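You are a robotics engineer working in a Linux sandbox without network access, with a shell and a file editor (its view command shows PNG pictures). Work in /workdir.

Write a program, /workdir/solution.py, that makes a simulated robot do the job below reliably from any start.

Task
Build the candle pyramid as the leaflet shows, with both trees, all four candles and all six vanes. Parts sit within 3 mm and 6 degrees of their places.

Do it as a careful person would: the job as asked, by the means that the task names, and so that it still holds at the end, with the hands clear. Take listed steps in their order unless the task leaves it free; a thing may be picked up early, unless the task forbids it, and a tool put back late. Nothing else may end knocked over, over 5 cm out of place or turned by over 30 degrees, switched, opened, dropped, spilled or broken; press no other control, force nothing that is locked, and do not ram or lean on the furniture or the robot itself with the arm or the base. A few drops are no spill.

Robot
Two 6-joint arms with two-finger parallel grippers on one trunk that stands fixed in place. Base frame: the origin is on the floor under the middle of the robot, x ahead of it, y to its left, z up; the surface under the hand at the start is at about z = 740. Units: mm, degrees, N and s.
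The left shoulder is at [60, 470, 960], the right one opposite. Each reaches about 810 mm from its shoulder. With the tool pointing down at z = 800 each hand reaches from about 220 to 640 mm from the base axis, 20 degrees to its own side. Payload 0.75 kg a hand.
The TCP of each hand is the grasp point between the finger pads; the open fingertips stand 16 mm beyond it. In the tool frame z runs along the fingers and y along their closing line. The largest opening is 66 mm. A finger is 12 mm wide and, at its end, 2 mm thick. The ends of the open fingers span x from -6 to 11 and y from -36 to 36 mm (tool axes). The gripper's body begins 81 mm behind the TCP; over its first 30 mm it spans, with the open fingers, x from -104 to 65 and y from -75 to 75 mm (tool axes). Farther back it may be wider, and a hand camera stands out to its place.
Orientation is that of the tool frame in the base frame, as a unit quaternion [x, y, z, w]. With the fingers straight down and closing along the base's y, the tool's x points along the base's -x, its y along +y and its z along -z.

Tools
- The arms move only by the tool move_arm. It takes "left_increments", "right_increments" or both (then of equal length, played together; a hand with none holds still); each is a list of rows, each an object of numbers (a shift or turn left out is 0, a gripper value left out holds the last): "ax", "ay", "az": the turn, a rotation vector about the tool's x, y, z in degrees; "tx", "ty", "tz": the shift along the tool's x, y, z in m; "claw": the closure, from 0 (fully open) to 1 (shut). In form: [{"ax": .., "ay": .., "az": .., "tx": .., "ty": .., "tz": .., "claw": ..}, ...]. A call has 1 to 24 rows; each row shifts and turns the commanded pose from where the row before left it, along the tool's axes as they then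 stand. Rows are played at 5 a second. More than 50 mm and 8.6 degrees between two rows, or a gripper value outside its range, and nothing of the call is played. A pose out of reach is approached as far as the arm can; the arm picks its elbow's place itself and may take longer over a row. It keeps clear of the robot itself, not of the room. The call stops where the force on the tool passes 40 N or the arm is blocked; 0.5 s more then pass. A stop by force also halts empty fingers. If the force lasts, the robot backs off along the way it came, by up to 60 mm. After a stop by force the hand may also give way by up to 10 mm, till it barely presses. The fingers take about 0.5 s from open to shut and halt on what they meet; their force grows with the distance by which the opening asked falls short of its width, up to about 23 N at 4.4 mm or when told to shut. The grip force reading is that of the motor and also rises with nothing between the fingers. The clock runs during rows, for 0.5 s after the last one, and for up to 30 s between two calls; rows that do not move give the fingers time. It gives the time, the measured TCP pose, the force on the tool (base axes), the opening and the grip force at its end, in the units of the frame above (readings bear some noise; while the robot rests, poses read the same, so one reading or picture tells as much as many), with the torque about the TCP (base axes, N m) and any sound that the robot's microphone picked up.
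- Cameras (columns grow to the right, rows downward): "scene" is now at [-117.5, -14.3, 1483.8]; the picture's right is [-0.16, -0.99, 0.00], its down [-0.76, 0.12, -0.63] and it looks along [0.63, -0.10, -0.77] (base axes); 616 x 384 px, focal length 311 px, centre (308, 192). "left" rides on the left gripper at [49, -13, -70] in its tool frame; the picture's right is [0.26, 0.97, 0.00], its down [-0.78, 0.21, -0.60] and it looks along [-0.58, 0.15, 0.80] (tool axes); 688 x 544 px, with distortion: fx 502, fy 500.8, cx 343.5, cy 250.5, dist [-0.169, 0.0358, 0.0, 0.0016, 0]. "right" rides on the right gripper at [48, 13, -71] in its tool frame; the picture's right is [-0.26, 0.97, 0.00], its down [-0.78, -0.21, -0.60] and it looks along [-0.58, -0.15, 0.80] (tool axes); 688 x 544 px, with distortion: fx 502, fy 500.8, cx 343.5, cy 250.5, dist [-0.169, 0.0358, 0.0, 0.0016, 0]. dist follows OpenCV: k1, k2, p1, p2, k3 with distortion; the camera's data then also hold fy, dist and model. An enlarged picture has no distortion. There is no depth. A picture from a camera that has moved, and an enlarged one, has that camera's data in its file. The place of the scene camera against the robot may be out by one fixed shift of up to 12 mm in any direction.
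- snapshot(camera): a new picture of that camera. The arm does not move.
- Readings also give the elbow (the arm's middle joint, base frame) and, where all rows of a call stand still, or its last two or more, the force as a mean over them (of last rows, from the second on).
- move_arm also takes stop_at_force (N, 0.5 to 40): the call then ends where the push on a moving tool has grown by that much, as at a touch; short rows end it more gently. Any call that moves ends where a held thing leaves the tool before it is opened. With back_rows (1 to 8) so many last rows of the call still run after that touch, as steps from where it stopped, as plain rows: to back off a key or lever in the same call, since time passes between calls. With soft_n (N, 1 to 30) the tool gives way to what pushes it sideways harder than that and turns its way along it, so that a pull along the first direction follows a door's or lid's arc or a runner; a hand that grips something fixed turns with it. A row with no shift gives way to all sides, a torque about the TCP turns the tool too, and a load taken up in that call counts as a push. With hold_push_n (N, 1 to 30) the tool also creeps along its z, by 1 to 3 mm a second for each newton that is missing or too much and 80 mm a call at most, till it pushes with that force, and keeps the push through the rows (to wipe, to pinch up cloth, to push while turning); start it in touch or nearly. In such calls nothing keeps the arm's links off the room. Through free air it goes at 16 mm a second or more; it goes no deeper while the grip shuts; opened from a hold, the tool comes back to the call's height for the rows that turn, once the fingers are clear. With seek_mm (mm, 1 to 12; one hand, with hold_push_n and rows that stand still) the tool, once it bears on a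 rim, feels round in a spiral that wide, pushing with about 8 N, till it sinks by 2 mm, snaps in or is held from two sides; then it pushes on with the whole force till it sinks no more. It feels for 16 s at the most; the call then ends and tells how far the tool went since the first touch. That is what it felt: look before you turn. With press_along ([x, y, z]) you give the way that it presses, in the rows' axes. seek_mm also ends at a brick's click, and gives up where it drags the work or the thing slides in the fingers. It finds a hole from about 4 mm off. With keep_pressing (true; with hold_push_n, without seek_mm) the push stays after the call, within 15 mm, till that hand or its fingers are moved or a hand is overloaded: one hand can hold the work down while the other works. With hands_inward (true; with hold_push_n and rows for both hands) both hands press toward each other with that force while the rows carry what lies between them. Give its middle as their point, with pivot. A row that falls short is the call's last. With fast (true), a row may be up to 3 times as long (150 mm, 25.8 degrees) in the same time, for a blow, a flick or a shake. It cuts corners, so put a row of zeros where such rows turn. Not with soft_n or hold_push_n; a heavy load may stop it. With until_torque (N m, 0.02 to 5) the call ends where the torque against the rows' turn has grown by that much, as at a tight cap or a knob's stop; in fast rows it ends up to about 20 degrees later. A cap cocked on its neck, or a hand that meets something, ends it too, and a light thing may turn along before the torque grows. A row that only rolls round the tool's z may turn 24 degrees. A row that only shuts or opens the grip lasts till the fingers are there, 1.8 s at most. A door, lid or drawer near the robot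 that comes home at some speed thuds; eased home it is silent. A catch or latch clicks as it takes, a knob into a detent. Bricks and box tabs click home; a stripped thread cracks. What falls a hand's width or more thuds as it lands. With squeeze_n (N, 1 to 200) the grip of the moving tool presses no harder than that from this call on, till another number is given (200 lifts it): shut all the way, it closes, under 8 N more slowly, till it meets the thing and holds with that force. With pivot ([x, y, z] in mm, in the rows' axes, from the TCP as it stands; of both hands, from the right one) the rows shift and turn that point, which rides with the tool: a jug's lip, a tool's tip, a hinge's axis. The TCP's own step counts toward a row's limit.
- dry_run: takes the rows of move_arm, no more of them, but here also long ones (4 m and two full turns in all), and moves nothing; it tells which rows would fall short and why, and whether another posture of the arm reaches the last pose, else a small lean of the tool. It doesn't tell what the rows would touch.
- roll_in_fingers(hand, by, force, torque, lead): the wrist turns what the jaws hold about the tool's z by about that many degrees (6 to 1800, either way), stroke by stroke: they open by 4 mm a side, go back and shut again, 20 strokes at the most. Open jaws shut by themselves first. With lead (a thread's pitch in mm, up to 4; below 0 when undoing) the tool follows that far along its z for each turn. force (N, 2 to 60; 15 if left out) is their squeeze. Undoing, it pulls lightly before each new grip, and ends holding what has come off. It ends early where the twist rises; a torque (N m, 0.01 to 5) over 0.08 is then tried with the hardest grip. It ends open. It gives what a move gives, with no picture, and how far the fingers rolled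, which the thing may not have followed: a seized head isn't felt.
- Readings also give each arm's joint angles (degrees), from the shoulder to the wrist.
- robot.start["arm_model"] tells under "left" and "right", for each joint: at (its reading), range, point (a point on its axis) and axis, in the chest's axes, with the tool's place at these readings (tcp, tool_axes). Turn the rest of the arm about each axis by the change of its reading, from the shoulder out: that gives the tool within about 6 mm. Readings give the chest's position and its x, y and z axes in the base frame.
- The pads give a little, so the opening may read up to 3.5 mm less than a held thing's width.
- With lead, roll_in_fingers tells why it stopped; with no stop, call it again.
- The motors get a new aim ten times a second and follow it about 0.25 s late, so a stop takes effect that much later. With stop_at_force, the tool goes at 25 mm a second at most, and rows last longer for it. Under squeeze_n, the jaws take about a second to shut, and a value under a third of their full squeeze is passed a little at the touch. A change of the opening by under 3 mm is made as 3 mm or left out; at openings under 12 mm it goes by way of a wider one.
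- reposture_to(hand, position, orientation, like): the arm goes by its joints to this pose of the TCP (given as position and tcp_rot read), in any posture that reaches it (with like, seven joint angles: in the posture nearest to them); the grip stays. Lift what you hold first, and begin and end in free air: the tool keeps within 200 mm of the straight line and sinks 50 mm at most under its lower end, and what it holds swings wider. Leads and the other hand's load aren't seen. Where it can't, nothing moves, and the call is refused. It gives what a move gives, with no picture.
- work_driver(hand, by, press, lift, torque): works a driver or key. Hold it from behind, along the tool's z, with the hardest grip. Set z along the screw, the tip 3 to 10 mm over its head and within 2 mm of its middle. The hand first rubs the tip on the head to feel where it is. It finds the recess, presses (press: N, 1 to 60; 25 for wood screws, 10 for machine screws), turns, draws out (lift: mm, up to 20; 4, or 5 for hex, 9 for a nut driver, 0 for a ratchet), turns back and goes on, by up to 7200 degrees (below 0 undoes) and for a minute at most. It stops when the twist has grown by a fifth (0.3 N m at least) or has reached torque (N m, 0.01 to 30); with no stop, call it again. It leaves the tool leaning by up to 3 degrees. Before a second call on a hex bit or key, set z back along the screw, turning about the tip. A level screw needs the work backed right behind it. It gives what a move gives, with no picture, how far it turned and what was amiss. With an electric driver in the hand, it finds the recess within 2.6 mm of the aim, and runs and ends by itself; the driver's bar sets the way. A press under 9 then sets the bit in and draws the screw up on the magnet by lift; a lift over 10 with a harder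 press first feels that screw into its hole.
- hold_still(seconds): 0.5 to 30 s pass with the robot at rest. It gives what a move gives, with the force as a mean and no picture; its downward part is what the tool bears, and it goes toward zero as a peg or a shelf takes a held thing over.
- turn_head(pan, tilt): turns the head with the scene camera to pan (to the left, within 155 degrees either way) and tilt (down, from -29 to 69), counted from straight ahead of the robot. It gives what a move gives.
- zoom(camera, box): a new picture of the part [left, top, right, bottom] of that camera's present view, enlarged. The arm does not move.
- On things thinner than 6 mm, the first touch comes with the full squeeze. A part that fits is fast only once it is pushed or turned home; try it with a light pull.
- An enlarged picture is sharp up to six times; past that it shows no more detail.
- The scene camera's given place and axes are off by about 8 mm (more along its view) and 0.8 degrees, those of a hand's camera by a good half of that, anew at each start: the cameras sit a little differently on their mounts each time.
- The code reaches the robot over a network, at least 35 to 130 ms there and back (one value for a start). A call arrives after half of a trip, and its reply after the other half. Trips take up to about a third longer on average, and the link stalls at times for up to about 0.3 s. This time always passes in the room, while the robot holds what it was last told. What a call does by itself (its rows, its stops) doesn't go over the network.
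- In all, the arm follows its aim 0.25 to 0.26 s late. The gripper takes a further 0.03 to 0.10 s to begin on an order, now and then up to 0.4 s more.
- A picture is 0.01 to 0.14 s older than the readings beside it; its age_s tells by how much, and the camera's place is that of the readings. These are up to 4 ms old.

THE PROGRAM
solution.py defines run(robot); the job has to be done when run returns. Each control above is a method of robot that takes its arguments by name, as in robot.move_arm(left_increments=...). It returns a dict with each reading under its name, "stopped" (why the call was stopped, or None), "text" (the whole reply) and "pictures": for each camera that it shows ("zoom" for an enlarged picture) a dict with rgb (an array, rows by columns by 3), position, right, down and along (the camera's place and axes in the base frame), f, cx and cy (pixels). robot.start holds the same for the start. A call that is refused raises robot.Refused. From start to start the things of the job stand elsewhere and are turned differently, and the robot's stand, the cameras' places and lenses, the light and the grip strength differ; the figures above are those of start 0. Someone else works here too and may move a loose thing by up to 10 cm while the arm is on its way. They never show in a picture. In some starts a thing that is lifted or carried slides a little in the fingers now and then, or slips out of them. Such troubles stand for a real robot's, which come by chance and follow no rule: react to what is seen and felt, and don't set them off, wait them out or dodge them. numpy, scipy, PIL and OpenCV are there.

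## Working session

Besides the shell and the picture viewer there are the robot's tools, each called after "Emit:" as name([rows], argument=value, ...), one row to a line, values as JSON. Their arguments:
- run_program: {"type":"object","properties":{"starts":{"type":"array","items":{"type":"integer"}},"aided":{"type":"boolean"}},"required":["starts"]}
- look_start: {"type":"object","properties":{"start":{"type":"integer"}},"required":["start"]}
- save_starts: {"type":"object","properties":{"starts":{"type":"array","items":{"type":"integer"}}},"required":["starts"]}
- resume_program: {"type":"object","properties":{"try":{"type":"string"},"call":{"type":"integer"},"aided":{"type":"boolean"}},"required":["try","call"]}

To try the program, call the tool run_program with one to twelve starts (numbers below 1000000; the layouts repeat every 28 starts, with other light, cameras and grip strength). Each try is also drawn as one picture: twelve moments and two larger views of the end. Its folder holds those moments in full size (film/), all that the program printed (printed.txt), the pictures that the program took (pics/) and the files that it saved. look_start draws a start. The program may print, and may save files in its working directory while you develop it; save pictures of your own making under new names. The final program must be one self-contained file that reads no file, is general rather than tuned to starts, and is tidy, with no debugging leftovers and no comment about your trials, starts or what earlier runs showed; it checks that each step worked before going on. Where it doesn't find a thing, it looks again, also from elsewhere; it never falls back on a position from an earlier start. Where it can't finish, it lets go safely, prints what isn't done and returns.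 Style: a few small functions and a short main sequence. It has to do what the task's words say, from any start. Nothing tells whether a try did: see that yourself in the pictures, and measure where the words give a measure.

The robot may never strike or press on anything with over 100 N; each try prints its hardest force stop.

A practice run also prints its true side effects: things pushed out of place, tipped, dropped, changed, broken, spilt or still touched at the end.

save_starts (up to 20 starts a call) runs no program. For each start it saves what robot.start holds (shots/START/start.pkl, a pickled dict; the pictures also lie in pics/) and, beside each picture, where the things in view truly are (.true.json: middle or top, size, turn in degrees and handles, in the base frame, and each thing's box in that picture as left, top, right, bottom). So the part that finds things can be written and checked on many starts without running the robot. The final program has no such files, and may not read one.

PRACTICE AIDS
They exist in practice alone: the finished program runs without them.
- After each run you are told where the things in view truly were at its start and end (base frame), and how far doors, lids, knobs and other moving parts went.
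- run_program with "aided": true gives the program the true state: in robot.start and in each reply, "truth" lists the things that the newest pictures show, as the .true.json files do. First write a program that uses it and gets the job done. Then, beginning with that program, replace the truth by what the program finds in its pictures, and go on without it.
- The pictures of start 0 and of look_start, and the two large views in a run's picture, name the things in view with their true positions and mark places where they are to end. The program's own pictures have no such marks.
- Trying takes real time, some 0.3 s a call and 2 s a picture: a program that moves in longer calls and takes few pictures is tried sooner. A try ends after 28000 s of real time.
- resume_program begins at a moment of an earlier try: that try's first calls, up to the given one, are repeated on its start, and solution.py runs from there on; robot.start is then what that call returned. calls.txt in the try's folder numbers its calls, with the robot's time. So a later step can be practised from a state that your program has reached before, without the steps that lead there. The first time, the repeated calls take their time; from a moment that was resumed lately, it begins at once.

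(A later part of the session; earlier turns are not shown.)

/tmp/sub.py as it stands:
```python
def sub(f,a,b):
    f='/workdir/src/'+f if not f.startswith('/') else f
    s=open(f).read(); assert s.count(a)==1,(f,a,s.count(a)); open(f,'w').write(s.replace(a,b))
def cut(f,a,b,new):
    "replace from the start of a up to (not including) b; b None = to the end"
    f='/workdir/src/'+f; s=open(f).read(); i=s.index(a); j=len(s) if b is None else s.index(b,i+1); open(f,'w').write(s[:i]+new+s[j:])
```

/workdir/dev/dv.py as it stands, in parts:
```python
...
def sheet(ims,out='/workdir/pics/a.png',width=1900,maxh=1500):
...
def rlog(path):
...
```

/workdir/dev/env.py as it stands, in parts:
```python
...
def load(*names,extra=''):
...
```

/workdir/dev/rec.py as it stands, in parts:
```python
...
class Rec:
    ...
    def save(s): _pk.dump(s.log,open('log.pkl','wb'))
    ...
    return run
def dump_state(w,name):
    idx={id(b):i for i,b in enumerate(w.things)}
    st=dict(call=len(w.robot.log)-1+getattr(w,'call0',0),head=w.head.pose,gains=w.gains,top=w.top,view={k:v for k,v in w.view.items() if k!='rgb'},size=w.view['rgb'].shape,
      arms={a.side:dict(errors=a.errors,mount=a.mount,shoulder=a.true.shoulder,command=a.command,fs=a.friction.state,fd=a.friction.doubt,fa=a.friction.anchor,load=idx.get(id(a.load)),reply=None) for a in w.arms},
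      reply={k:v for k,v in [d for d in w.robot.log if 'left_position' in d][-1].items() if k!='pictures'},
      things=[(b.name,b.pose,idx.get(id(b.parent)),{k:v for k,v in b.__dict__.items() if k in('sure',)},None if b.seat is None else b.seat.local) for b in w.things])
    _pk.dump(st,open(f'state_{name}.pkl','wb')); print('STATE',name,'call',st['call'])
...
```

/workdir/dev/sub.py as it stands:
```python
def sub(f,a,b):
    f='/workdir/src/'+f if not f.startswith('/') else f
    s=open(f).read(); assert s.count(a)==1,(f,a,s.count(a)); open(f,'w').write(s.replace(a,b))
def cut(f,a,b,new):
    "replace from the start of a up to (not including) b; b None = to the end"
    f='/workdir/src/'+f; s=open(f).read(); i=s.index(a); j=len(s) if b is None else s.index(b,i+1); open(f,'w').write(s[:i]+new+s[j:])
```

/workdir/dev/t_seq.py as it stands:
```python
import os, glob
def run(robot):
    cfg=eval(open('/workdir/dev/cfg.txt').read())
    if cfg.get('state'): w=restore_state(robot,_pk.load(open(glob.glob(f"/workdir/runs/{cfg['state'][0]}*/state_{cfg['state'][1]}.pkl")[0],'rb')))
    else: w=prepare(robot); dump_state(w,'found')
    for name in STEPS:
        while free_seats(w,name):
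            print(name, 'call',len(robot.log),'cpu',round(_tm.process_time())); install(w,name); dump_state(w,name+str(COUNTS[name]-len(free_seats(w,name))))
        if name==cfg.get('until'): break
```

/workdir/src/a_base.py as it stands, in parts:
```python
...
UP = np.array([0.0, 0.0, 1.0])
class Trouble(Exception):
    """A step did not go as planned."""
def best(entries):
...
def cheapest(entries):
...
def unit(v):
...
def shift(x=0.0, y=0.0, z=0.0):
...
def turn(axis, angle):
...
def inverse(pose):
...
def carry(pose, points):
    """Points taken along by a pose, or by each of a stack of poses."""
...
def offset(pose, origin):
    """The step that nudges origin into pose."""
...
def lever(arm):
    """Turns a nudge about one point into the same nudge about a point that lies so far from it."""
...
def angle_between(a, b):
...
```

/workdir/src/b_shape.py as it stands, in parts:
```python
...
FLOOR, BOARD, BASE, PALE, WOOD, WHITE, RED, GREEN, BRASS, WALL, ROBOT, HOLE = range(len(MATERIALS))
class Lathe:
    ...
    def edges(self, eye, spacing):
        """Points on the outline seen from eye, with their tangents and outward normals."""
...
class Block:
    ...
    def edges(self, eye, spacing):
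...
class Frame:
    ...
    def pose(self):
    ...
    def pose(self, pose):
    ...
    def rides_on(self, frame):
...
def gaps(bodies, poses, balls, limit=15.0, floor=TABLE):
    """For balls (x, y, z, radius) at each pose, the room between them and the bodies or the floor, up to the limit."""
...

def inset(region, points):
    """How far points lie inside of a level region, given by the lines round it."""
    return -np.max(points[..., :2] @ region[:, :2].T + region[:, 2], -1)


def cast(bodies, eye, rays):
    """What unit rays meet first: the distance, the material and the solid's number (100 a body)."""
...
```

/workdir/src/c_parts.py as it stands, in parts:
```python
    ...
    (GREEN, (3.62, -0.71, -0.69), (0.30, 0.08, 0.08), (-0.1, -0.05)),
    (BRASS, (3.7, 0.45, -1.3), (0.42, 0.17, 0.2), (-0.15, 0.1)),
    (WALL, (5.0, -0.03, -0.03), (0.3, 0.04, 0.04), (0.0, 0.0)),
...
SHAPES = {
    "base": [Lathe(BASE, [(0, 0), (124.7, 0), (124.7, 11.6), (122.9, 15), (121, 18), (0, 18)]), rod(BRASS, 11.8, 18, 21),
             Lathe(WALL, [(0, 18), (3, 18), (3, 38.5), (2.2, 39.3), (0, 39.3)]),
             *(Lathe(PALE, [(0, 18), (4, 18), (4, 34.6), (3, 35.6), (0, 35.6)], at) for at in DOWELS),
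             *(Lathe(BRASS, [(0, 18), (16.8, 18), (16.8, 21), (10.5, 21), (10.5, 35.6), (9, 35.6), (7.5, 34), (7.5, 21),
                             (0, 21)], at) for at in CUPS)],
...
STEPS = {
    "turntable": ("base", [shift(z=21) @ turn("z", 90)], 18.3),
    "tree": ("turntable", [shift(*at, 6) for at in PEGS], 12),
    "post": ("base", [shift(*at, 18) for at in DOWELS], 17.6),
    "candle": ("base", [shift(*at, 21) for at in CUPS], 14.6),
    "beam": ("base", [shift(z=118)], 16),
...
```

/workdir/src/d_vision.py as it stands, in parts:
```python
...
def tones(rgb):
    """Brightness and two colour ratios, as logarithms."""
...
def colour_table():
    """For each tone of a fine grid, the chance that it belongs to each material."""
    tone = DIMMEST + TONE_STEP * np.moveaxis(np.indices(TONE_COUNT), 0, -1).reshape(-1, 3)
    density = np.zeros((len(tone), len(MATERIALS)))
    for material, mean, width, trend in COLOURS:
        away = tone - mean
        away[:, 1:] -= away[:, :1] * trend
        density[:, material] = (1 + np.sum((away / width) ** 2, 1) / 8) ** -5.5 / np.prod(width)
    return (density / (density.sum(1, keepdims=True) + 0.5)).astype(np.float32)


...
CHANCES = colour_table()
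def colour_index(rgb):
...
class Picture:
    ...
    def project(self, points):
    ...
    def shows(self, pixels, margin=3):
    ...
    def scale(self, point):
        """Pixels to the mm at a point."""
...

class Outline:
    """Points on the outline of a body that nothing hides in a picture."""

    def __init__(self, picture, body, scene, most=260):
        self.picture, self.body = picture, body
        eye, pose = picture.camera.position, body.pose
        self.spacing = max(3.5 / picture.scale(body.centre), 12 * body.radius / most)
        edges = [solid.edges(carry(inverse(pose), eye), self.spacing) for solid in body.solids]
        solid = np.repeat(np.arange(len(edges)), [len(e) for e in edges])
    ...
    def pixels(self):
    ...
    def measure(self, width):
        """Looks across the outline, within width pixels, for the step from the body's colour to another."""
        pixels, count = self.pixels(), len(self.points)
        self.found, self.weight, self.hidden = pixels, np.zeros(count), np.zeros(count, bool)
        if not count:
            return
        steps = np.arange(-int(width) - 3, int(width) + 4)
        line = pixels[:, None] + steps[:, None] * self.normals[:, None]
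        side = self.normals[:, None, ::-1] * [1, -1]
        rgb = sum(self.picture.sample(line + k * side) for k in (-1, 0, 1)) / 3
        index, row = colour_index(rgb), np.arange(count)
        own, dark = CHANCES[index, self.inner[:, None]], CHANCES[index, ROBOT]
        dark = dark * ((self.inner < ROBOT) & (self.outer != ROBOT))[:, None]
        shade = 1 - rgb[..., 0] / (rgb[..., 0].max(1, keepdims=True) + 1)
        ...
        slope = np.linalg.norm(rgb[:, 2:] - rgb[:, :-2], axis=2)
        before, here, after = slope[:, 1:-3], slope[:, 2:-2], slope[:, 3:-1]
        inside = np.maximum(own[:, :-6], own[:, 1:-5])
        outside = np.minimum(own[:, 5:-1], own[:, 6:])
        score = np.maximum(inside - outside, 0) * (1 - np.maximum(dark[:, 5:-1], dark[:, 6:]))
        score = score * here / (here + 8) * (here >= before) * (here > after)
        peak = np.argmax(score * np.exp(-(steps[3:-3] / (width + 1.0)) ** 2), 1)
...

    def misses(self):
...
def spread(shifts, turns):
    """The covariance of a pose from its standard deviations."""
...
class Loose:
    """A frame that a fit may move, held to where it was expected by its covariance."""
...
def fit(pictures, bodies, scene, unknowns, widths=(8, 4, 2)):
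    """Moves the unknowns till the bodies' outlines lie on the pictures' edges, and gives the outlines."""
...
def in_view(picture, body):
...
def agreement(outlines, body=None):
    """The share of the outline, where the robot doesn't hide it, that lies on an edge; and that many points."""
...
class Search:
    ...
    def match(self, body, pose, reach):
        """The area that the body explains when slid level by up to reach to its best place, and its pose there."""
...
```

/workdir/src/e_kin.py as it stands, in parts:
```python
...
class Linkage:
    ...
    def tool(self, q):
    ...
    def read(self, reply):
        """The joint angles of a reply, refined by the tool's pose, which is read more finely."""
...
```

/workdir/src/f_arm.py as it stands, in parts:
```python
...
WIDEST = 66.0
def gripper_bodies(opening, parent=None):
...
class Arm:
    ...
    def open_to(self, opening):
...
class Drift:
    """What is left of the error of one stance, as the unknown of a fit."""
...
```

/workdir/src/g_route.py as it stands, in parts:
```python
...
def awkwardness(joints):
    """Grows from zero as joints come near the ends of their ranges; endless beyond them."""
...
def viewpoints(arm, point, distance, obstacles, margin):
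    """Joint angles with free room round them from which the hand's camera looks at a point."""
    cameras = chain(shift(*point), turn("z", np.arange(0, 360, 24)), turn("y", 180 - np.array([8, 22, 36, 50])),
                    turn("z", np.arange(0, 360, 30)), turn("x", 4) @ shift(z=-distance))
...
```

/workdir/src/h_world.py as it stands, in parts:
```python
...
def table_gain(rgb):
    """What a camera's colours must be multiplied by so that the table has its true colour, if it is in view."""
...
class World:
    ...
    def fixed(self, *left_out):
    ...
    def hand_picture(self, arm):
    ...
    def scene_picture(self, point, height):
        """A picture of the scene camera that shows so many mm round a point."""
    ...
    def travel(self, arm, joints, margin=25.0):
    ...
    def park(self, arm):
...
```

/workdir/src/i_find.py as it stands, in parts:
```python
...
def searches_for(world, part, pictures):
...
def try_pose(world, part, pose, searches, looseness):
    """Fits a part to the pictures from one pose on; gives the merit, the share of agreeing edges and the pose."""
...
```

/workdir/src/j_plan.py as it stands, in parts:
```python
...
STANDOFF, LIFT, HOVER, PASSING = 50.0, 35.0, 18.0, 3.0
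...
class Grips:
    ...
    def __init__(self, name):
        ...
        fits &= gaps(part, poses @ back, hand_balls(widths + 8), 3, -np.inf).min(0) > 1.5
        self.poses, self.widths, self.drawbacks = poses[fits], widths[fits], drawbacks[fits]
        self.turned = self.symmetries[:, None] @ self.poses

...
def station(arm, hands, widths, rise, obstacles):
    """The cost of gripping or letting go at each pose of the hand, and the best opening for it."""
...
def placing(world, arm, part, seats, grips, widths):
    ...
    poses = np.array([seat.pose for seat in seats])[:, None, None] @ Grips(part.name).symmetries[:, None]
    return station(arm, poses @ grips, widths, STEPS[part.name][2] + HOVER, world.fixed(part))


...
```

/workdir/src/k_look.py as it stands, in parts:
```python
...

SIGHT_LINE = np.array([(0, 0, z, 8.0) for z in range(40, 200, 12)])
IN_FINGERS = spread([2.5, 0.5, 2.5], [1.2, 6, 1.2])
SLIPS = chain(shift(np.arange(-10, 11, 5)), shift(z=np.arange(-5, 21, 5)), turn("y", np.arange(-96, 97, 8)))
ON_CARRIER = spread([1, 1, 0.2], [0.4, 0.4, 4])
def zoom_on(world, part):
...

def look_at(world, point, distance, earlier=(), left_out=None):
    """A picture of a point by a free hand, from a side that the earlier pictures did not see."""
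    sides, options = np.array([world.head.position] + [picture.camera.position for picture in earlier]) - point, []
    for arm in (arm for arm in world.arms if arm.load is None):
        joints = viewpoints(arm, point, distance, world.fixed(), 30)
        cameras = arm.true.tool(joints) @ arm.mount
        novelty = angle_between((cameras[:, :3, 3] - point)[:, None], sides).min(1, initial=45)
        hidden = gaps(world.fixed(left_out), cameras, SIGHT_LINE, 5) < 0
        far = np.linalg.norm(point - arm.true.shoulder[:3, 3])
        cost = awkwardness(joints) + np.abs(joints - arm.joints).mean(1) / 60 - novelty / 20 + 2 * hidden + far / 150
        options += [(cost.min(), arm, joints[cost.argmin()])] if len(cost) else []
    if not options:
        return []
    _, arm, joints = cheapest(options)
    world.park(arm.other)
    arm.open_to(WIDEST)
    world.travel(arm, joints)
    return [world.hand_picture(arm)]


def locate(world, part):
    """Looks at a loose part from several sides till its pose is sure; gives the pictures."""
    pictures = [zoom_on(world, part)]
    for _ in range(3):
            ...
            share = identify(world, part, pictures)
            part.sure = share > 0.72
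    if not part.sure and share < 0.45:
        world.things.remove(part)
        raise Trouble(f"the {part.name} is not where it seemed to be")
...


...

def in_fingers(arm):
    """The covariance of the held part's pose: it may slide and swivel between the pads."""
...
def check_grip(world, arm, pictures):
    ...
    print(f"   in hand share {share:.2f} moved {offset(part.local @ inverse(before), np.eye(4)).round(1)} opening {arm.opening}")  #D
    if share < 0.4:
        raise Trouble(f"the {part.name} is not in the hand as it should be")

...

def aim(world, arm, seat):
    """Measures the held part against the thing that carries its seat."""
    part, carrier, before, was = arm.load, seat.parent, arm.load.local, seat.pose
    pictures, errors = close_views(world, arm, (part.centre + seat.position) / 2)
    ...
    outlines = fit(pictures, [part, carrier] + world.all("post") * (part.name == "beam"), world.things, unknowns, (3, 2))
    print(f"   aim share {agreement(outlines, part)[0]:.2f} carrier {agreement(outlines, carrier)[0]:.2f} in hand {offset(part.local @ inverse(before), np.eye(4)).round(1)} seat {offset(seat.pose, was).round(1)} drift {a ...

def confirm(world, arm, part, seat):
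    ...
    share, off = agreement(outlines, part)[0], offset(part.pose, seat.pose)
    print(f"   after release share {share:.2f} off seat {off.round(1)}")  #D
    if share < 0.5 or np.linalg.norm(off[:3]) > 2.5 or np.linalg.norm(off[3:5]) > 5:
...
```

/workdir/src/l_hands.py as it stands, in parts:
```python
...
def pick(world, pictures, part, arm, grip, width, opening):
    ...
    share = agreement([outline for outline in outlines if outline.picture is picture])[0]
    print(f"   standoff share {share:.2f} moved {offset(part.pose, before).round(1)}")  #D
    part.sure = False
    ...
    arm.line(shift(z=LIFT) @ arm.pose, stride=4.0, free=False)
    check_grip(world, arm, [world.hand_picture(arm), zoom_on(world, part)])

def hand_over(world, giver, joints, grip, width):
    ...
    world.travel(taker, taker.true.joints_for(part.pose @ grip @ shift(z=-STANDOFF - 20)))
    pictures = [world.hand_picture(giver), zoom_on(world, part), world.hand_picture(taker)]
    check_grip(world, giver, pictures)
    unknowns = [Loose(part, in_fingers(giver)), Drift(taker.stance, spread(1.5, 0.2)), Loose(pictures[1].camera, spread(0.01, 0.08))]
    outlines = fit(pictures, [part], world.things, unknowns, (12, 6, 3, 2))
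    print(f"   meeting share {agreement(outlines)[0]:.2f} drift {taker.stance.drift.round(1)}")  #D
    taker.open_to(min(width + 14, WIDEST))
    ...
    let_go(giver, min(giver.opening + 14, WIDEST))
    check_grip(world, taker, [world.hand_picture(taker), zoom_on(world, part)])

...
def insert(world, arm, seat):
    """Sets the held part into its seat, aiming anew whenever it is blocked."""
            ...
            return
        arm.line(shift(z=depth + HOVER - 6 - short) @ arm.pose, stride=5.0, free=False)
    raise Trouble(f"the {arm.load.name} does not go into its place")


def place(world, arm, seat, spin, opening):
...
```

Emit:
run_program(starts=[0])

```text
start 0: the program ran to its end; ended at 315 s after 139 calls; force stops 0; side effects: py tree2 is still touched; picture: runs/023_start0/film.png
truly, at the start (base frame, mm): pyramid base middle [495.0, -122.0, 760.0], turned -89.0 degrees; slim candle middle [375.0, -328.0, 783.0], turned -93.0 degrees; slim candle middle [371.0, -394.0, 783.0], turned -93.0 degrees; slim candle middle [368.0, -460.0, 783.0], turned -93.0 degrees; slim candle middle [364.0, -526.0, 783.0], turned -93.0 degrees; turntable middle [520.0, -340.0, 771.0], turned 6.0 degrees; little fir tree middle [303.0, -178.0, 772.0], turned 135.0 degrees; little fir tree middle [293.0, -443.0, 772.0], turned -58.0 degrees; turned post middle [538.0, -462.0, 806.0], turned -93.0 degrees; turned post middle [536.0, -510.0, 806.0], turned -93.0 degrees; cross beam middle [669.0, -483.0, 759.0], turned 57.0 degrees; centre shaft middle [533.0, -558.0, 810.0], turned -93.0 degrees; fan hub middle [443.0, -556.0, 773.0], turned 35.0 degrees; fan vane middle [429.0, 410.0, 752.0], turned 110.0 degrees; fan vane middle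 [340.0, 248.0, 753.0], turned 1.0 degrees; fan vane middle [403.0, 95.0, 756.0], turned -151.0 degrees
truly, at the end (base frame, mm): pyramid base middle [495.0, -122.0, 760.0], turned -89.0 degrees; slim candle middle [375.0, -328.0, 783.0], turned -93.0 degrees; slim candle middle [371.0, -394.0, 783.0], turned -93.0 degrees; slim candle middle [368.0, -460.0, 783.0], turned -93.0 degrees; slim candle middle [364.0, -526.0, 783.0], turned -93.0 degrees; turntable middle [495.0, -122.0, 784.0], turned -89.0 degrees; little fir tree middle [303.0, -178.0, 772.0], turned 135.0 degrees; little fir tree middle [458.0, -121.0, 830.0], turned -173.0 degrees; turned post middle [538.0, -462.0, 806.0], turned -93.0 degrees; cross beam middle [669.0, -483.0, 759.0], turned 57.0 degrees; fan hub middle [443.0, -556.0, 773.0], turned 35.0 degrees; fan vane middle [429.0, 410.0, 752.0], turned 110.0 degrees; fan vane middle [340.0, 248.0, 753.0], turned 1.0 degrees; fan vane middle [403.0, 95.0, 756.0], turned -151.0 degrees; fan vane middle [576.0, 317.0, 755.0], turned 18.0 degrees; fan vane middle [553.0, 185.0, 768.0], turned -4.0 degrees
arrier 0.83 in hand [ 1.7  0.1  0.3 -0.  -1.4  0.1] seat [-0.5 -0.1  0.   0.  -0.1  0. ] drift [ 0.2  0.1 -0.1 -0.  -0.  -0. ]
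      feed aim 19.2 miss [  0.4   0.8 -19.3   0.2  -0.2   0. ] F [0.6 0.5 4.5]
      feed aim 16.7 miss [  0.4   0.4 -16.    0.2  -0.2  -0. ] F [-0.5 -0.9  4. ]
      feed aim 14.2 miss [ -0.3  -0.  -14.6   0.    0.    0. ] F [12.8 10.3 -4.7]
      feed aim 10.2 miss [  0.3   0.1 -10.3  -0.1   0.    0. ] F [3.3 2.9 4.3]
      feed aim 6.2 miss [ 0.7  0.  -5.4  0.1 -0.2  0. ] F [-14.6 -12.7   2.1]
      feed aim 2.2 miss [ 0.3 -0.1 -2.   0.1 -0.1 -0. ] F [ 0.4 -0.1  5.8]
      feed aim 0.0 miss [ 0.1 -0.6 -1.8 -0.1 -0.1  0. ] F [4.2 3.3 7.6]
   attempt 0 short 0.3
   after release share 0.99 off seat [-0.1  0.1  0.5 -0.3 -0.8  0. ]
STATE turntable1 call 118
tree call 119 cpu 54
   identify tree share 0.93 merit 547/120 at [ 293.8 -440.   771.4] tilt 0
  pick tree cost 0.0 right at [ 0.  0. 33.] lean 30 width 24.0 open 40.0
   standoff share 0.95 moved [-0.  -0.   0.  -0.1 -0.  -0. ]
      feed aim 4.4 miss [-0.8  1.5 -3.4  0.2  0.   0.1] F [ 3.6 -2.2  3.8]
      feed aim 1.9 miss [-0.7  1.4 -1.7  0.2 -0.   0.1] F [ 2.6 -0.9  5.3]
      feed aim 0.0 miss [-0.7 -0.4 -0.3  0.2  0.   0.1] F [ 3. -2.  4.]
   grasp miss [-0.4 -0.4 -0.2  0.2  0.   0.1] opening 24.8 width 24.0
   in hand share 0.81 moved [-0.4 -0.2 -0.1  0.7  0.3  0.4] opening 24.8
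  place cost 0.0 right open 42.3
   in hand share 0.17 moved [-5.8  0.1  9.4 -0.1 -2.6 -0.1] opening 24.7
Traceback (most recent call last):
  File "solution.py", line 1915, in run
    try: fn(r)
         ~~^^^
  File "solution.py", line 1947, in run
    print(name, 'call',len(robot.log),'cpu',round(_tm.process_time())); install(w,name); dump_state(w,name+str(COUNTS[name]-len(free_seats(w,name))))
                                                                        ~~~~~~~^^^^^^^^
  File "solution.py", line 1887, in install
    place(world, arm, *direct[1:])
    ~~~~~^^^^^^^^^^^^^^^^^^^^^^^^^
  File "solution.py", line 1837, in place
    insert(world, arm, seat)
    ~~~~~~^^^^^^^^^^^^^^^^^^
  File "solution.py", line 1823, in insert
    aim(world, arm, seat)
    ~~~^^^^^^^^^^^^^^^^^^
  File "solution.py", line 1721, in aim
    check_grip(world, arm, pictures)
    ~~~~~~~~~~^^^^^^^^^^^^^^^^^^^^^^
  File "solution.py", line 1699, in check_grip
    raise Trouble(f"the {part.name} is not in the hand as it should be")
<run_path>.Trouble: the tree is not in the hand as it should be
calls 140 cpu 78
```

```bash
cd /workdir && cat >> dev/rec.py <<'E'
def show(w,tag,pictures,focus=None):
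    import os; os.makedirs('ov',exist_ok=True); ims=[]; t0=_tm.process_time()
    for p in pictures:
        im=np.clip(p.rgb*1.3,0,255).astype(np.uint8); eye=p.camera.position; bodies=w.things+p.grippers
        for b in bodies:
            if not in_view(p,b) or b.name in('leaflet','link','palm') or (focus is not None and np.linalg.norm(b.centre-focus.centre)>b.radius+focus.radius+20): continue
            X=carry(b.pose,np.vstack([s.edges(carry(inverse(b.pose),eye),5/p.scale(b.centre)) for s in b.solids])[:,:3]); X=X[(X-eye)@p.camera.pose[:3,2]>20]; X=X[p.shows(p.project(X))]
            if not len(X): continue
            X=X[cast([o for o in bodies if in_view(p,o)],eye,unit(X-eye))[0]>np.linalg.norm(X-eye,axis=1)-2]; q=np.rint(p.project(X)).astype(int)
            for a,c in ((0,0),(0,1),(1,0),(1,1)): im[q[:,1]+a,q[:,0]+c]=(0,255,255) if b is focus else (255,0,255)
        ims.append(cv2.resize(im,None,fx=480/im.shape[0],fy=480/im.shape[0],interpolation=cv2.INTER_AREA))
    cv2.imwrite(f"ov/{len(w.robot.log)+getattr(w,'call0',0):04d}_{tag}.jpg",np.hstack([cv2.resize(i,(i.shape[1],480)) for i in ims])[...,::-1],[cv2.IMWRITE_JPEG_QUALITY,88])
E
cd dev; python - <<'E'
from sub import *
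sub('k_look.py','''    if share < 0.4:
        raise Trouble(f"the {part.name} is not in the hand''','''    show(world, "grip_" + part.name, pictures, part)  #D
    if share < 0.4:
        raise Trouble(f"the {part.name} is not in the hand''')
sub('k_look.py','''    print(f"   aim share''','''    show(world, "aim_" + part.name, pictures, part)  #D
    print(f"   aim share''')
sub('k_look.py','''    print(f"   after release''','''    show(world, "seated_" + part.name, pictures, part)  #D
    print(f"   after release''')
sub('k_look.py','''            part.sure = share > 0.72
''','''            part.sure = share > 0.72
            show(world, "locate_" + part.name, pictures, part)  #D
''')
sub('l_hands.py','''    print(f"   standoff share''','''    show(world, "standoff_" + part.name, [picture], part)  #D
    print(f"   standoff share''')
sub('l_hands.py','''    print(f"   meeting share''','''    show(world, "meeting_" + part.name, pictures, part)  #D
    print(f"   meeting share''')
E
cat > last.py <<'E'
from off import *
L=rlog(sys.argv[1]); P=[p['rgb'] for d in L for p in (d.get('pictures') or {}).values()]
sheet(P[-int(sys.argv[2]):],maxh=1000)
E
python last.py 023 4; head -50 ../runs/023_start0/printed.txt
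```

```text
calibrated 0.7982444473999202
   found turntable at [ 522. -338.  771.] tilt 0
   found hub at [ 444. -553.  774.] tilt 9
   found beam at [ 677. -486.  753.] tilt 37
   found tree at [ 291. -438.  773.] tilt 8
   found tree at [ 301. -174.  773.] tilt 15
   found vane at [424. 408. 755.] tilt 55
   found vane at [340. 249. 755.] tilt 57
   found vane at [400.  97. 762.] tilt 59
   found vane at [577. 191. 763.] tilt 174
   found vane at [578. 319. 756.] tilt 82
   found vane at [523. 109. 766.] tilt 19
STATE found call 81
turntable call 82 cpu 43
   identify turntable share 0.95 merit 2557/2225 at [ 521.  -337.4  772. ] tilt 1
  pick turntable cost 0.0 right at [ 0.  0. 37.] lean 1 width 22.0 open 38.0
   standoff share 0.95 moved [-0.1  0.   0.1  0.3  0.3  0.1]
      feed aim 5.0 miss [ 0.5 -0.6 -4.3  0.1 -0.   0.1] F [ 1.5 -0.9  4. ]
      feed aim 2.5 miss [ 0.2  0.3 -0.8  0.  -0.   0. ] F [-0.9 -0.3  2.9]
      feed aim 0.0 miss [-0.8  0.   0.1 -0.   0.3 -0. ] F [-1.2  0.   4.8]
      feed aim 0.0 miss [ 0.5  0.2 -0.2  0.  -0.2  0. ] F [-4.1 -1.  -1.4]
   grasp miss [ 0.  -0.1 -1.   0.  -0.2  0. ] opening 21.1 width 22.0
   in hand share 0.83 moved [-1.   0.4 -0.9  0.4  0.6 -0. ] opening 21.1
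  place cost 0.0 right open 38.6
   in hand share 0.90 moved [ 1.6  0.1  0.3 -0.1 -1.3  0.1] opening 21.1
   aim share 0.89 carrier 0.83 in hand [ 1.7  0.1  0.3 -0.  -1.4  0.1] seat [-0.5 -0.1  0.   0.  -0.1  0. ] drift [ 0.2  0.1 -0.1 -0.  -0.  -0. ]
      feed aim 19.2 miss [  0.4   0.8 -19.3   0.2  -0.2   0. ] F [0.6 0.5 4.5]
      feed aim 16.7 miss [  0.4   0.4 -16.    0.2  -0.2  -0. ] F [-0.5 -0.9  4. ]
      feed aim 14.2 miss [ -0.3  -0.  -14.6   0.    0.    0. ] F [12.8 10.3 -4.7]
      feed aim 10.2 miss [  0.3   0.1 -10.3  -0.1   0.    0. ] F [3.3 2.9 4.3]
      feed aim 6.2 miss [ 0.7  0.  -5.4  0.1 -0.2  0. ] F [-14.6 -12.7   2.1]
      feed aim 2.2 miss [ 0.3 -0.1 -2.   0.1 -0.1 -0. ] F [ 0.4 -0.1  5.8]
      feed aim 0.0 miss [ 0.1 -0.6 -1.8 -0.1 -0.1  0. ] F [4.2 3.3 7.6]
   attempt 0 short 0.3
   after release share 0.99 off seat [-0.1  0.1  0.5 -0.3 -0.8  0. ]
STATE turntable1 call 118
tree call 119 cpu 54
   identify tree share 0.93 merit 547/120 at [ 293.8 -440.   771.4] tilt 0
  pick tree cost 0.0 right at [ 0.  0. 33.] lean 30 width 24.0 open 40.0
   standoff share 0.95 moved [-0.  -0.   0.  -0.1 -0.  -0. ]
      feed aim 4.4 miss [-0.8  1.5 -3.4  0.2  0.   0.1] F [ 3.6 -2.2  3.8]
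      feed aim 1.9 miss [-0.7  1.4 -1.7  0.2 -0.   0.1] F [ 2.6 -0.9  5.3]
      feed aim 0.0 miss [-0.7 -0.4 -0.3  0.2  0.   0.1] F [ 3. -2.  4.]
   grasp miss [-0.4 -0.4 -0.2  0.2  0.   0.1] opening 24.8 width 24.0
   in hand share 0.81 moved [-0.4 -0.2 -0.1  0.7  0.3  0.4] opening 24.8
  place cost 0.0 right open 42.3
   in hand share 0.17 moved [-5.8  0.1  9.4 -0.1 -2.6 -0.1] opening 24.7
Traceback (most recent call last):
  File "solution.py", line 1915, in run
    try: fn(r)
```

View /workdir/pics/a.png

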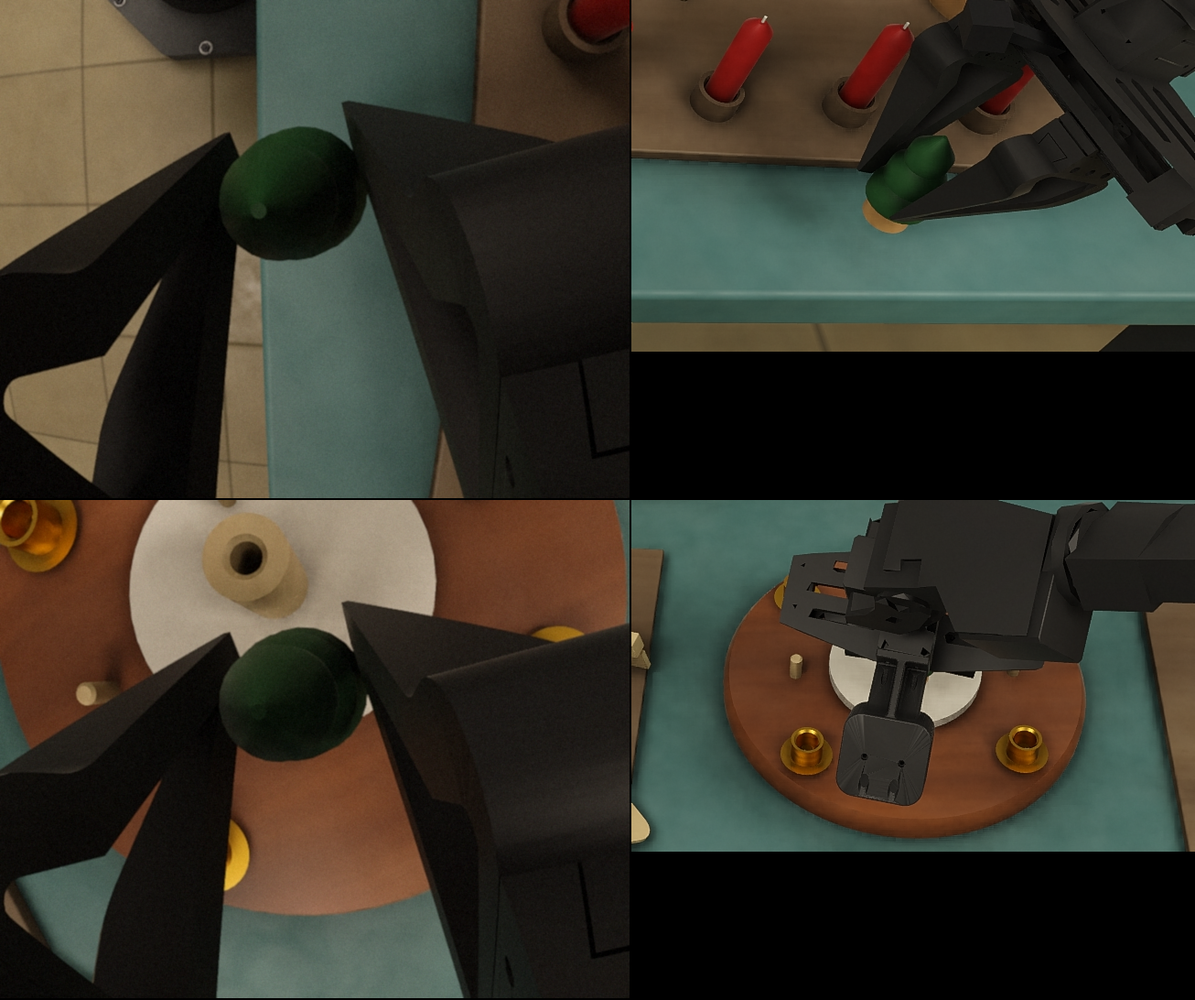

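```bash
cd /workdir && df -h . | tail -1; du -sh runs; cat dev/env.py; python - <<'E'
s=open('dev/rec.py').read()
i=s.index('def dump_state'); j=s.index('def show(')
s=s[:i]+'''import sys as _sys, types as _ty, os as _os
_m=_ty.ModuleType('sol'); _sys.modules['sol']=_m
for _k,_v in list(globals().items()):
    if isinstance(_v,type) and _v.__module__==Rec.__module__ and _k!='Rec': _v.__module__='sol'; setattr(_m,_k,_v)
class _P(_pk.Pickler):
    def persistent_id(s,o):
        if isinstance(o,Rec): return ('robot',)
        if isinstance(o,np.ndarray) and o.ndim==3 and o.size>300000: return ('rgb',cv2.imencode('.png',np.clip(o+.5,0,255).astype(np.uint8),[cv2.IMWRITE_PNG_COMPRESSION,1])[1].tobytes())
        if isinstance(o,list):
            for k,v in SHAPES.items():
                if o is v: return ('shape',k)
class _U(_pk.Unpickler):
    robot=None
    def persistent_load(s,p): return s.robot if p[0]=='robot' else SHAPES[p[1]] if p[0]=='shape' else cv2.imdecode(np.frombuffer(p[1],np.uint8),1).astype(np.float32)
def callno(w): return len(w.robot.log)-1+getattr(w,'call0',0)
def dump_state(w,name):
    _P(open(f'state_{name}.pkl','wb')).dump((callno(w),w)); print('STATE',name,'call',callno(w))
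def restore_state(robot,path):
    u=_U(open(path,'rb')); u.robot=robot; c,w=u.load(); w.call0=c; return w
'''+s[j:]
s=s.replace('''    cv2.imwrite(f"ov/{len(w.robot.log)+getattr(w,'call0',0):04d}_{tag}.jpg"''','''    _P(open(f"ov/{callno(w):04d}_{tag}.pkl",'wb')).dump((w,pictures,focus))
    cv2.imwrite(f"ov/{callno(w):04d}_{tag}.jpg"''')
open('dev/rec.py','w').write(s)
s=open('dev/t_seq.py').read()
s=s.replace('''_pk.load(open(glob.glob(f"/workdir/runs/{cfg['state'][0]}*/state_{cfg['state'][1]}.pkl")[0],'rb'))''','''glob.glob(f"/workdir/runs/{cfg['state'][0]}*/state_{cfg['state'][1]}.pkl")[0]''')
open('dev/t_seq.py','w').write(s)
E
cat > dev/of.py <<'E'
"offline: current source + saved situations"
import glob,sys,os,time,pickle,json
from PIL import Image
exec(compile(''.join(open(f).read() for f in sorted(glob.glob('/workdir/src/*.py')))+open('/workdir/dev/rec.py').read(),'/tmp/src_all.py','exec'),globals())
open('/tmp/src_all.py','w').write(''.join(open(f).read() for f in sorted(glob.glob('/workdir/src/*.py')))+open('/workdir/dev/rec.py').read())
_show=show
def show(*a,**k): pass
def sit(pat):
    return _U(open(sorted(glob.glob('/workdir/runs/'+pat+'*.pkl'))[0],'rb')).load()
def truth(s): return [t for t in (lambda j: j if isinstance(j,list) else j['things'])(json.load(open(f'/workdir/shots/{s%28}/pics/000_scene.true.json')))]
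def draw(pic,outlines,scale=1,crop=None,gain=1.3):
    im=np.clip(pic.rgb*gain,0,255).astype(np.uint8)
    if scale!=1: im=cv2.resize(im,None,fx=scale,fy=scale,interpolation=cv2.INTER_CUBIC)
    allp=[]
    for o in outlines:
        if o.picture is not pic: continue
        px=o.pixels(); allp.append(px); lim=np.hypot(1.1,0.3*pic.scale(o.body.centre))
        for p,mm,ww,h in zip(px,o.misses(),o.weight,o.hidden):
            c=(0,255,0) if ww>0 and abs(mm)<lim else (255,255,0) if h else (255,0,255) if ww==0 else (0,160,255)
            q=np.rint((p+0.5)*scale-0.5).astype(int)
            if 0<=q[0]<im.shape[1]-1 and 0<=q[1]<im.shape[0]-1: im[q[1]:q[1]+2,q[0]:q[0]+2]=c
    if crop and allp:
        P=np.vstack(allp)*scale; a=np.maximum(P.min(0)-crop,0).astype(int); b=(P.max(0)+crop).astype(int); im=im[a[1]:b[1],a[0]:b[0]]
    return im
def sheet(ims,out='/workdir/pics/a.png',width=1900,maxh=1200):
    x=y=h=0; pos=[]
    for im in ims:
        if x+im.shape[1]>width and x: x=0;y+=h;h=0
        pos.append((x,y)); x+=im.shape[1]+2; h=max(h,im.shape[0]+2)
    W=max(p[0]+i.shape[1] for p,i in zip(pos,ims)); M=Image.new('RGB',(W,y+h))
    for p,i in zip(pos,ims): M.paste(Image.fromarray(i),p)
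    if M.height>maxh: M=M.resize((int(M.width*maxh/M.height),maxh),Image.LANCZOS)
    M.save(out)
E
cat > dev/ovs.py <<'E'
"ovs.py RUNGLOB PATTERN... : sheet of overlay jpgs"
import sys,glob,numpy as np
from PIL import Image,ImageDraw
fs=[f for p in sys.argv[2:] for f in sorted(glob.glob(f'/workdir/runs/{sys.argv[1]}*/ov/{p}*.jpg'))]
ims=[Image.open(f) for f in fs]; k=1 if len(ims)<3 else .75
ims=[i.resize((int(i.width*k),int(i.height*k)),Image.LANCZOS) for i in ims]
x=y=0; pos=[]
for i in ims:
    if x and x+i.width>2100: x=0;y+=i.height+2
    pos.append((x,y)); x+=i.width+4
M=Image.new('RGB',(max(p[0]+i.width for p,i in zip(pos,ims)),y+ims[0].height))
for p,i,f in zip(pos,ims,fs): ImageDraw.Draw(i).text((3,3),f.split('/')[-1],fill=(255,255,0)); M.paste(i,p)
M.save('/workdir/pics/a.png'); print(len(fs),M.size)
E
cd dev; cat > tr1.py <<'E'
from off import *
L=rlog('023'); P=[p['rgb'] for d in L for p in (d.get('pictures') or {}).values()]
g=np.median([table_gain(P[-4])],0); print(g)
for im in (P[-4],P[-2]):
  for u,v in ((250,215),(270,180),(300,160),(330,200),(360,190),(380,200),(330,260),(260,260),(150,260),(450,200),(200,400)):
    c=im[v-3:v+4,u-3:u+4].reshape(-1,3).mean(0)*g; ch=CHANCES[colour_index(c)]; print(c.round(),tones(c).round(2),'G',ch[GREEN].round(2),'R',ch[ROBOT].round(2),end=' | ')
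  print()
E
python tr1.py 2>&1 | tail -5
```

```text
/dev/vda        252G  2.7G   79G   4% /
1.1G	runs
import sys,glob,pickle,os,time
def load(*names,extra=''):
    g={}
    files=sorted(glob.glob('/workdir/src/*.py'))
    if names: files=[f for f in files if os.path.basename(f)[0] in names[0]]
    for f in files: exec(compile(open(f).read(),f,'exec'),g)
    import numpy as np; np.set_printoptions(precision=2,suppress=True,linewidth=200)
    return g
def log(n): return pickle.load(open(glob.glob(f'/workdir/runs/{n:03d}_*/log.pkl')[0],'rb'))
                 ~~~~~~~~~~^^^^^^^
  File "/workdir/dev/dv.py", line 71, in table_gain
    px=np.vstack([r[::4,::4].reshape(-1,3) for r in rgbs]).astype(float); t=tones(px)
                  ~~~~~~~~~~~~~~~~~~^^^^^^
ValueError: cannot reshape array of size 172 into shape (3)
```

```bash
cd /workdir/dev; sed -i 's/table_gain(P\[-4\])/table_gain([P[-4]])/' tr1.py; python tr1.py 2>&1 | tail -5
```

```text
[0.88 1.07 1.08]
[18. 34. 17.] [ 3.25 -0.57 -0.6 ] G 0.99 R 0.0 | [29. 58. 28.] [ 3.7  -0.62 -0.64] G 1.0 R 0.0 | [25. 54. 26.] [ 3.6  -0.69 -0.65] G 1.0 R 0.0 | [12. 25. 11.] [ 2.95 -0.63 -0.66] G 0.98 R 0.0 | [ 7. 13.  6.] [ 2.52 -0.38 -0.48] G 0.28 R 0.01 | [2. 4. 2.] [ 1.85 -0.25 -0.27] G 0.01 R 0.46 | [ 9. 14.  7.] [ 2.61 -0.35 -0.45] G 0.22 R 0.03 | [15. 19. 11.] [ 2.93 -0.23 -0.44] G 0.04 R 0.15 | [8. 9. 6.] [ 2.44 -0.08 -0.21] G 0.0 R 0.96 | [21. 25. 21.] [ 3.27 -0.14 -0.12] G 0.0 R 0.98 | [5. 5. 4.] [ 2.16 -0.11 -0.17] G 0.0 R 0.94 | 
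[30. 44. 30.] [ 3.64 -0.34 -0.36] G 0.05 R 0.12 | [40. 59. 36.] [ 3.87 -0.37 -0.46] G 0.14 R 0.02 | [34. 53. 31.] [ 3.75 -0.41 -0.49] G 0.41 R 0.01 | [13. 24. 12.] [ 2.97 -0.49 -0.59] G 0.95 R 0.0 | [10. 15.  8.] [ 2.7  -0.33 -0.44] G 0.18 R 0.04 | [ 8. 17.  8.] [ 2.68 -0.58 -0.56] G 0.9 R 0.0 | [11. 18.  9.] [ 2.78 -0.41 -0.49] G 0.54 R 0.01 | [24. 31. 23.] [ 3.4  -0.22 -0.28] G 0.0 R 0.71 | [10. 12.  9.] [ 2.66 -0.09 -0.19] G 0.0 R 0.97 | [28. 29. 24.] [ 3.42 -0.03 -0.17] G 0.0 R 0.98 | [14. 15. 12.] [ 2.87 -0.08 -0.16] G 0.0 R 0.99 | 
```

```bash
cd /workdir/dev; python - <<'E'
from sub import *
sub('c_parts.py','''    (BRASS, (3.7''','''    (GREEN, (3.1, -0.37, -0.45), (0.5, 0.08, 0.07), (0.0, 0.0)),
    (BRASS, (3.7''')
sub('d_vision.py','density[:, material] = (1','density[:, material] += (1')
sub('d_vision.py','''        inside = np.maximum(own[:, :-6], own[:, 1:-5])
        outside = np.minimum(own[:, 5:-1], own[:, 6:])
        score = np.maximum(inside - outside, 0) * (1 - np.maximum(dark[:, 5:-1], dark[:, 6:]))
''','''        behind = CHANCES[index, self.outer[:, None]] * (self.outer < ROBOT)[:, None]
        score = np.maximum(step_down(own, dark), 0.6 * step_down(behind[:, ::-1], dark[:, ::-1])[:, ::-1])
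''')
sub('d_vision.py','''class Outline:''','''def step_down(chance, dark):
    """How much a chance falls at each place along lines, unless it is the robot that follows."""
    fall = np.maximum(chance[:, :-6], chance[:, 1:-5]) - np.minimum(chance[:, 5:-1], chance[:, 6:])
    return np.maximum(fall, 0) * (1 - np.maximum(dark[:, 5:-1], dark[:, 6:]))


class Outline:''')
sub('b_shape.py','''def inset(''','''def screened(bodies, points, eyes):
    """Whether bodies stand in the lines of sight to some points."""
    line = points[..., None, :] + unit(eyes - points)[..., None, :] * np.arange(32, 230, 14)[:, None]
    return gaps(bodies, np.eye(4), np.insert(line, 3, 8.0, -1), 5, -np.inf) < 0


def inset(''')
sub('j_plan.py','''        self.poses, self.widths, self.drawbacks''','''        slant = angle_between(carry(poses, [(49, 0, -70)])[:, 0] - part[0].middle, UP)
        drawbacks += 1.5 * np.maximum(1 - slant / 36, 0) * (name in ("tree", "candle", "post", "shaft"))
        self.poses, self.widths, self.drawbacks''')
sub('j_plan.py','''    return station(arm, poses @ grips, widths, STEPS[part.name][2] + HOVER, world.fixed(part))
''','''    cost, openings = station(arm, poses @ grips, widths, STEPS[part.name][2] + HOVER, world.fixed(part))
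    eyes, feet = (inverse(poses @ grips) @ world.head.pose)[..., :3, 3], inverse(grips)[..., :3, 3]
    return cost + 0.6 * screened(gripper_bodies(WIDEST)[:1], feet, eyes), openings
''')
sub('k_look.py','''SIGHT_LINE = np.array([(0, 0, z, 8.0) for z in range(40, 200, 12)])
''','')
cut('k_look.py','def look_at(','\n\ndef locate','''def look_at(world, point, distance, earlier=(), left_out=None):
    """A picture of a point by a free hand, from a side that the earlier pictures did not see."""
    sides, options = np.array([world.head.position] + [picture.camera.position for picture in earlier]) - point, []
    busy = [body for arm in world.arms if arm.load is not None for body in arm.stance.bodies]
    for arm in (arm for arm in world.arms if arm.load is None):
        joints = viewpoints(arm, point, distance, world.fixed() + busy, 55 if busy else 30)
        eyes = (arm.true.tool(joints) @ arm.mount)[:, :3, 3]
        cost = awkwardness(joints) + np.abs(joints - arm.joints).mean(1) / 60 + np.linalg.norm(point - arm.true.shoulder[:3, 3]) / 150
        cost += 3 * screened(world.fixed(left_out) + busy, point, eyes)
        cost -= angle_between((eyes - point)[:, None], sides).min(1, initial=55) / 20
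        options += [(cost.min(), arm, joints[cost.argmin()])] if len(cost) else []
    if not options:
        return []
    _, arm, joints = cheapest(options)
    if not busy:
        world.park(arm.other)
    world.travel(arm, joints)
    arm.open_to(WIDEST)
    return [world.hand_picture(arm)]
''')
sub('g_route.py','np.array([8, 22, 36, 50])','np.array([8, 22, 36, 50, 64])')
cut('k_look.py','def in_fingers(','\n\ndef aim(','''def in_fingers(arm, looseness):
    """The covariance of the held part's pose: it may slide and swivel between the pads."""
    spin = lever(arm.load.position - arm.stance.position) @ block_diag(*[arm.pose[:3, :3]] * 2)
    return looseness ** 2 * spin @ IN_FINGERS @ spin.T


def check_grip(world, arm, pictures, looseness=1.0):
    """Measures how the part sits in the fingers, searching more widely if it has slid."""
    part, before = arm.load, arm.load.local
    if arm.opening < arm.held_opening - 1.5 and arm.opening < 1.5:
        raise Trouble(f"the {part.name} has slipped out of the fingers")
    share = agreement(fit(pictures, [part], world.things, [Loose(part, in_fingers(arm, looseness))], (16, 9, 5, 3)))[0]
    if share < 0.65:
        searches = searches_for(world, part, pictures)
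        slid = sorted(arm.pose @ SLIPS @ before, key=lambda pose: -sum(search.match(part, pose, 0)[0] for search in searches))
        poses = [part.pose, arm.pose @ before, *slid[:5]]
        _, share, part.pose = best([try_pose(world, part, pose, searches, in_fingers(arm, 1)) for pose in poses])
    print(f"   in hand share {share:.2f} moved {offset(part.local @ inverse(before), np.eye(4)).round(1)} opening {arm.opening}")  #D
    show(world, "grip_" + part.name, pictures, part)  #D
    if share < 0.4:
        part.local = before
        raise Trouble(f"the {part.name} is not in the hand as it should be")


def follow_spin(world, carrier, pictures):
    """Finds how far the turntable or the hub has spun, with all that it carries."""
    riders, home, tried = [thing for thing in world.things if thing.rides_on(carrier)], carrier.pose, []
    for angle in (0, -8, 8, -16, 16, -24, 24) if carrier.name in ("turntable", "hub") else ():
        carrier.pose = home @ turn("z", angle)
        hits = agreement(fit(pictures, riders, world.things, [Loose(carrier, ON_CARRIER)], (12, 5)))[1]
        tried.append((hits - abs(angle) / 2, carrier.pose))
        carrier.pose = best(tried)[1]


def close_views(world, arm, point):
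    """Pictures of a point by a hand, the scene camera and the other hand if near, and the unknowns for their errors."""
    pictures = [world.hand_picture(arm), world.scene_picture(point, 230)]
    errors = [Drift(arm.stance, spread(0.8, 0.12)), Loose(pictures[1].camera, spread(0.01, 0.08))]
    x, y, z = carry(inverse(arm.other.stance.camera.pose), point)
    if 2.5 * np.hypot(x, y) < z < 300:
        return pictures + [world.hand_picture(arm.other)], errors + [Drift(arm.other.stance, spread(0.8, 0.12))]
    return pictures, errors
''')
sub('k_look.py','''    check_grip(world, arm, pictures)
    follow_spin(world, carrier, pictures)
    unknowns = [Loose(part, in_fingers(arm)), ''','''    looseness = 0.35 if len(pictures) < 3 else 1.0
    check_grip(world, arm, pictures, looseness)
    follow_spin(world, carrier, pictures)
    unknowns = [Loose(part, in_fingers(arm, looseness)), ''')
sub('l_hands.py','Loose(part, in_fingers(giver))','Loose(part, in_fingers(giver, 1))')
sub('l_hands.py','''        arm.line(shift(z=depth + HOVER - 6 - short) @ arm.pose, stride=5.0, free=False)
''','''        arm.line(shift(z=depth + HOVER - 6 - short) @ arm.pose, stride=5.0, free=False)
        if attempt % 4 == 0:
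            look_at(world, arm.load.position, 220, [world.hand_picture(arm)], arm.load)
''')
sub('l_hands.py','''    check_grip(world, arm, [world.hand_picture(arm), zoom_on(world, part)])''','''    check_grip(world, arm, close_views(world, arm, part.centre)[0])''')
sub('l_hands.py','''    check_grip(world, taker, [world.hand_picture(taker), zoom_on(world, part)])''','''    check_grip(world, taker, close_views(world, taker, part.centre)[0])''')
cut('l_hands.py','    pictures = [world.hand_picture(giver)','    outlines = fit(pictures, [part], world.things, unknowns, (12','''    pictures = [world.hand_picture(giver), zoom_on(world, part), world.hand_picture(taker)]
    check_grip(world, giver, pictures)
    unknowns = [Loose(part, in_fingers(giver, 1)), Drift(taker.stance, spread(1.5, 0.2)), Loose(pictures[1].camera, spread(0.01, 0.08))]
''')
E
cd ..; ./build.sh a-m dev/t_seq.py
```

```text
1992 solution.py
```

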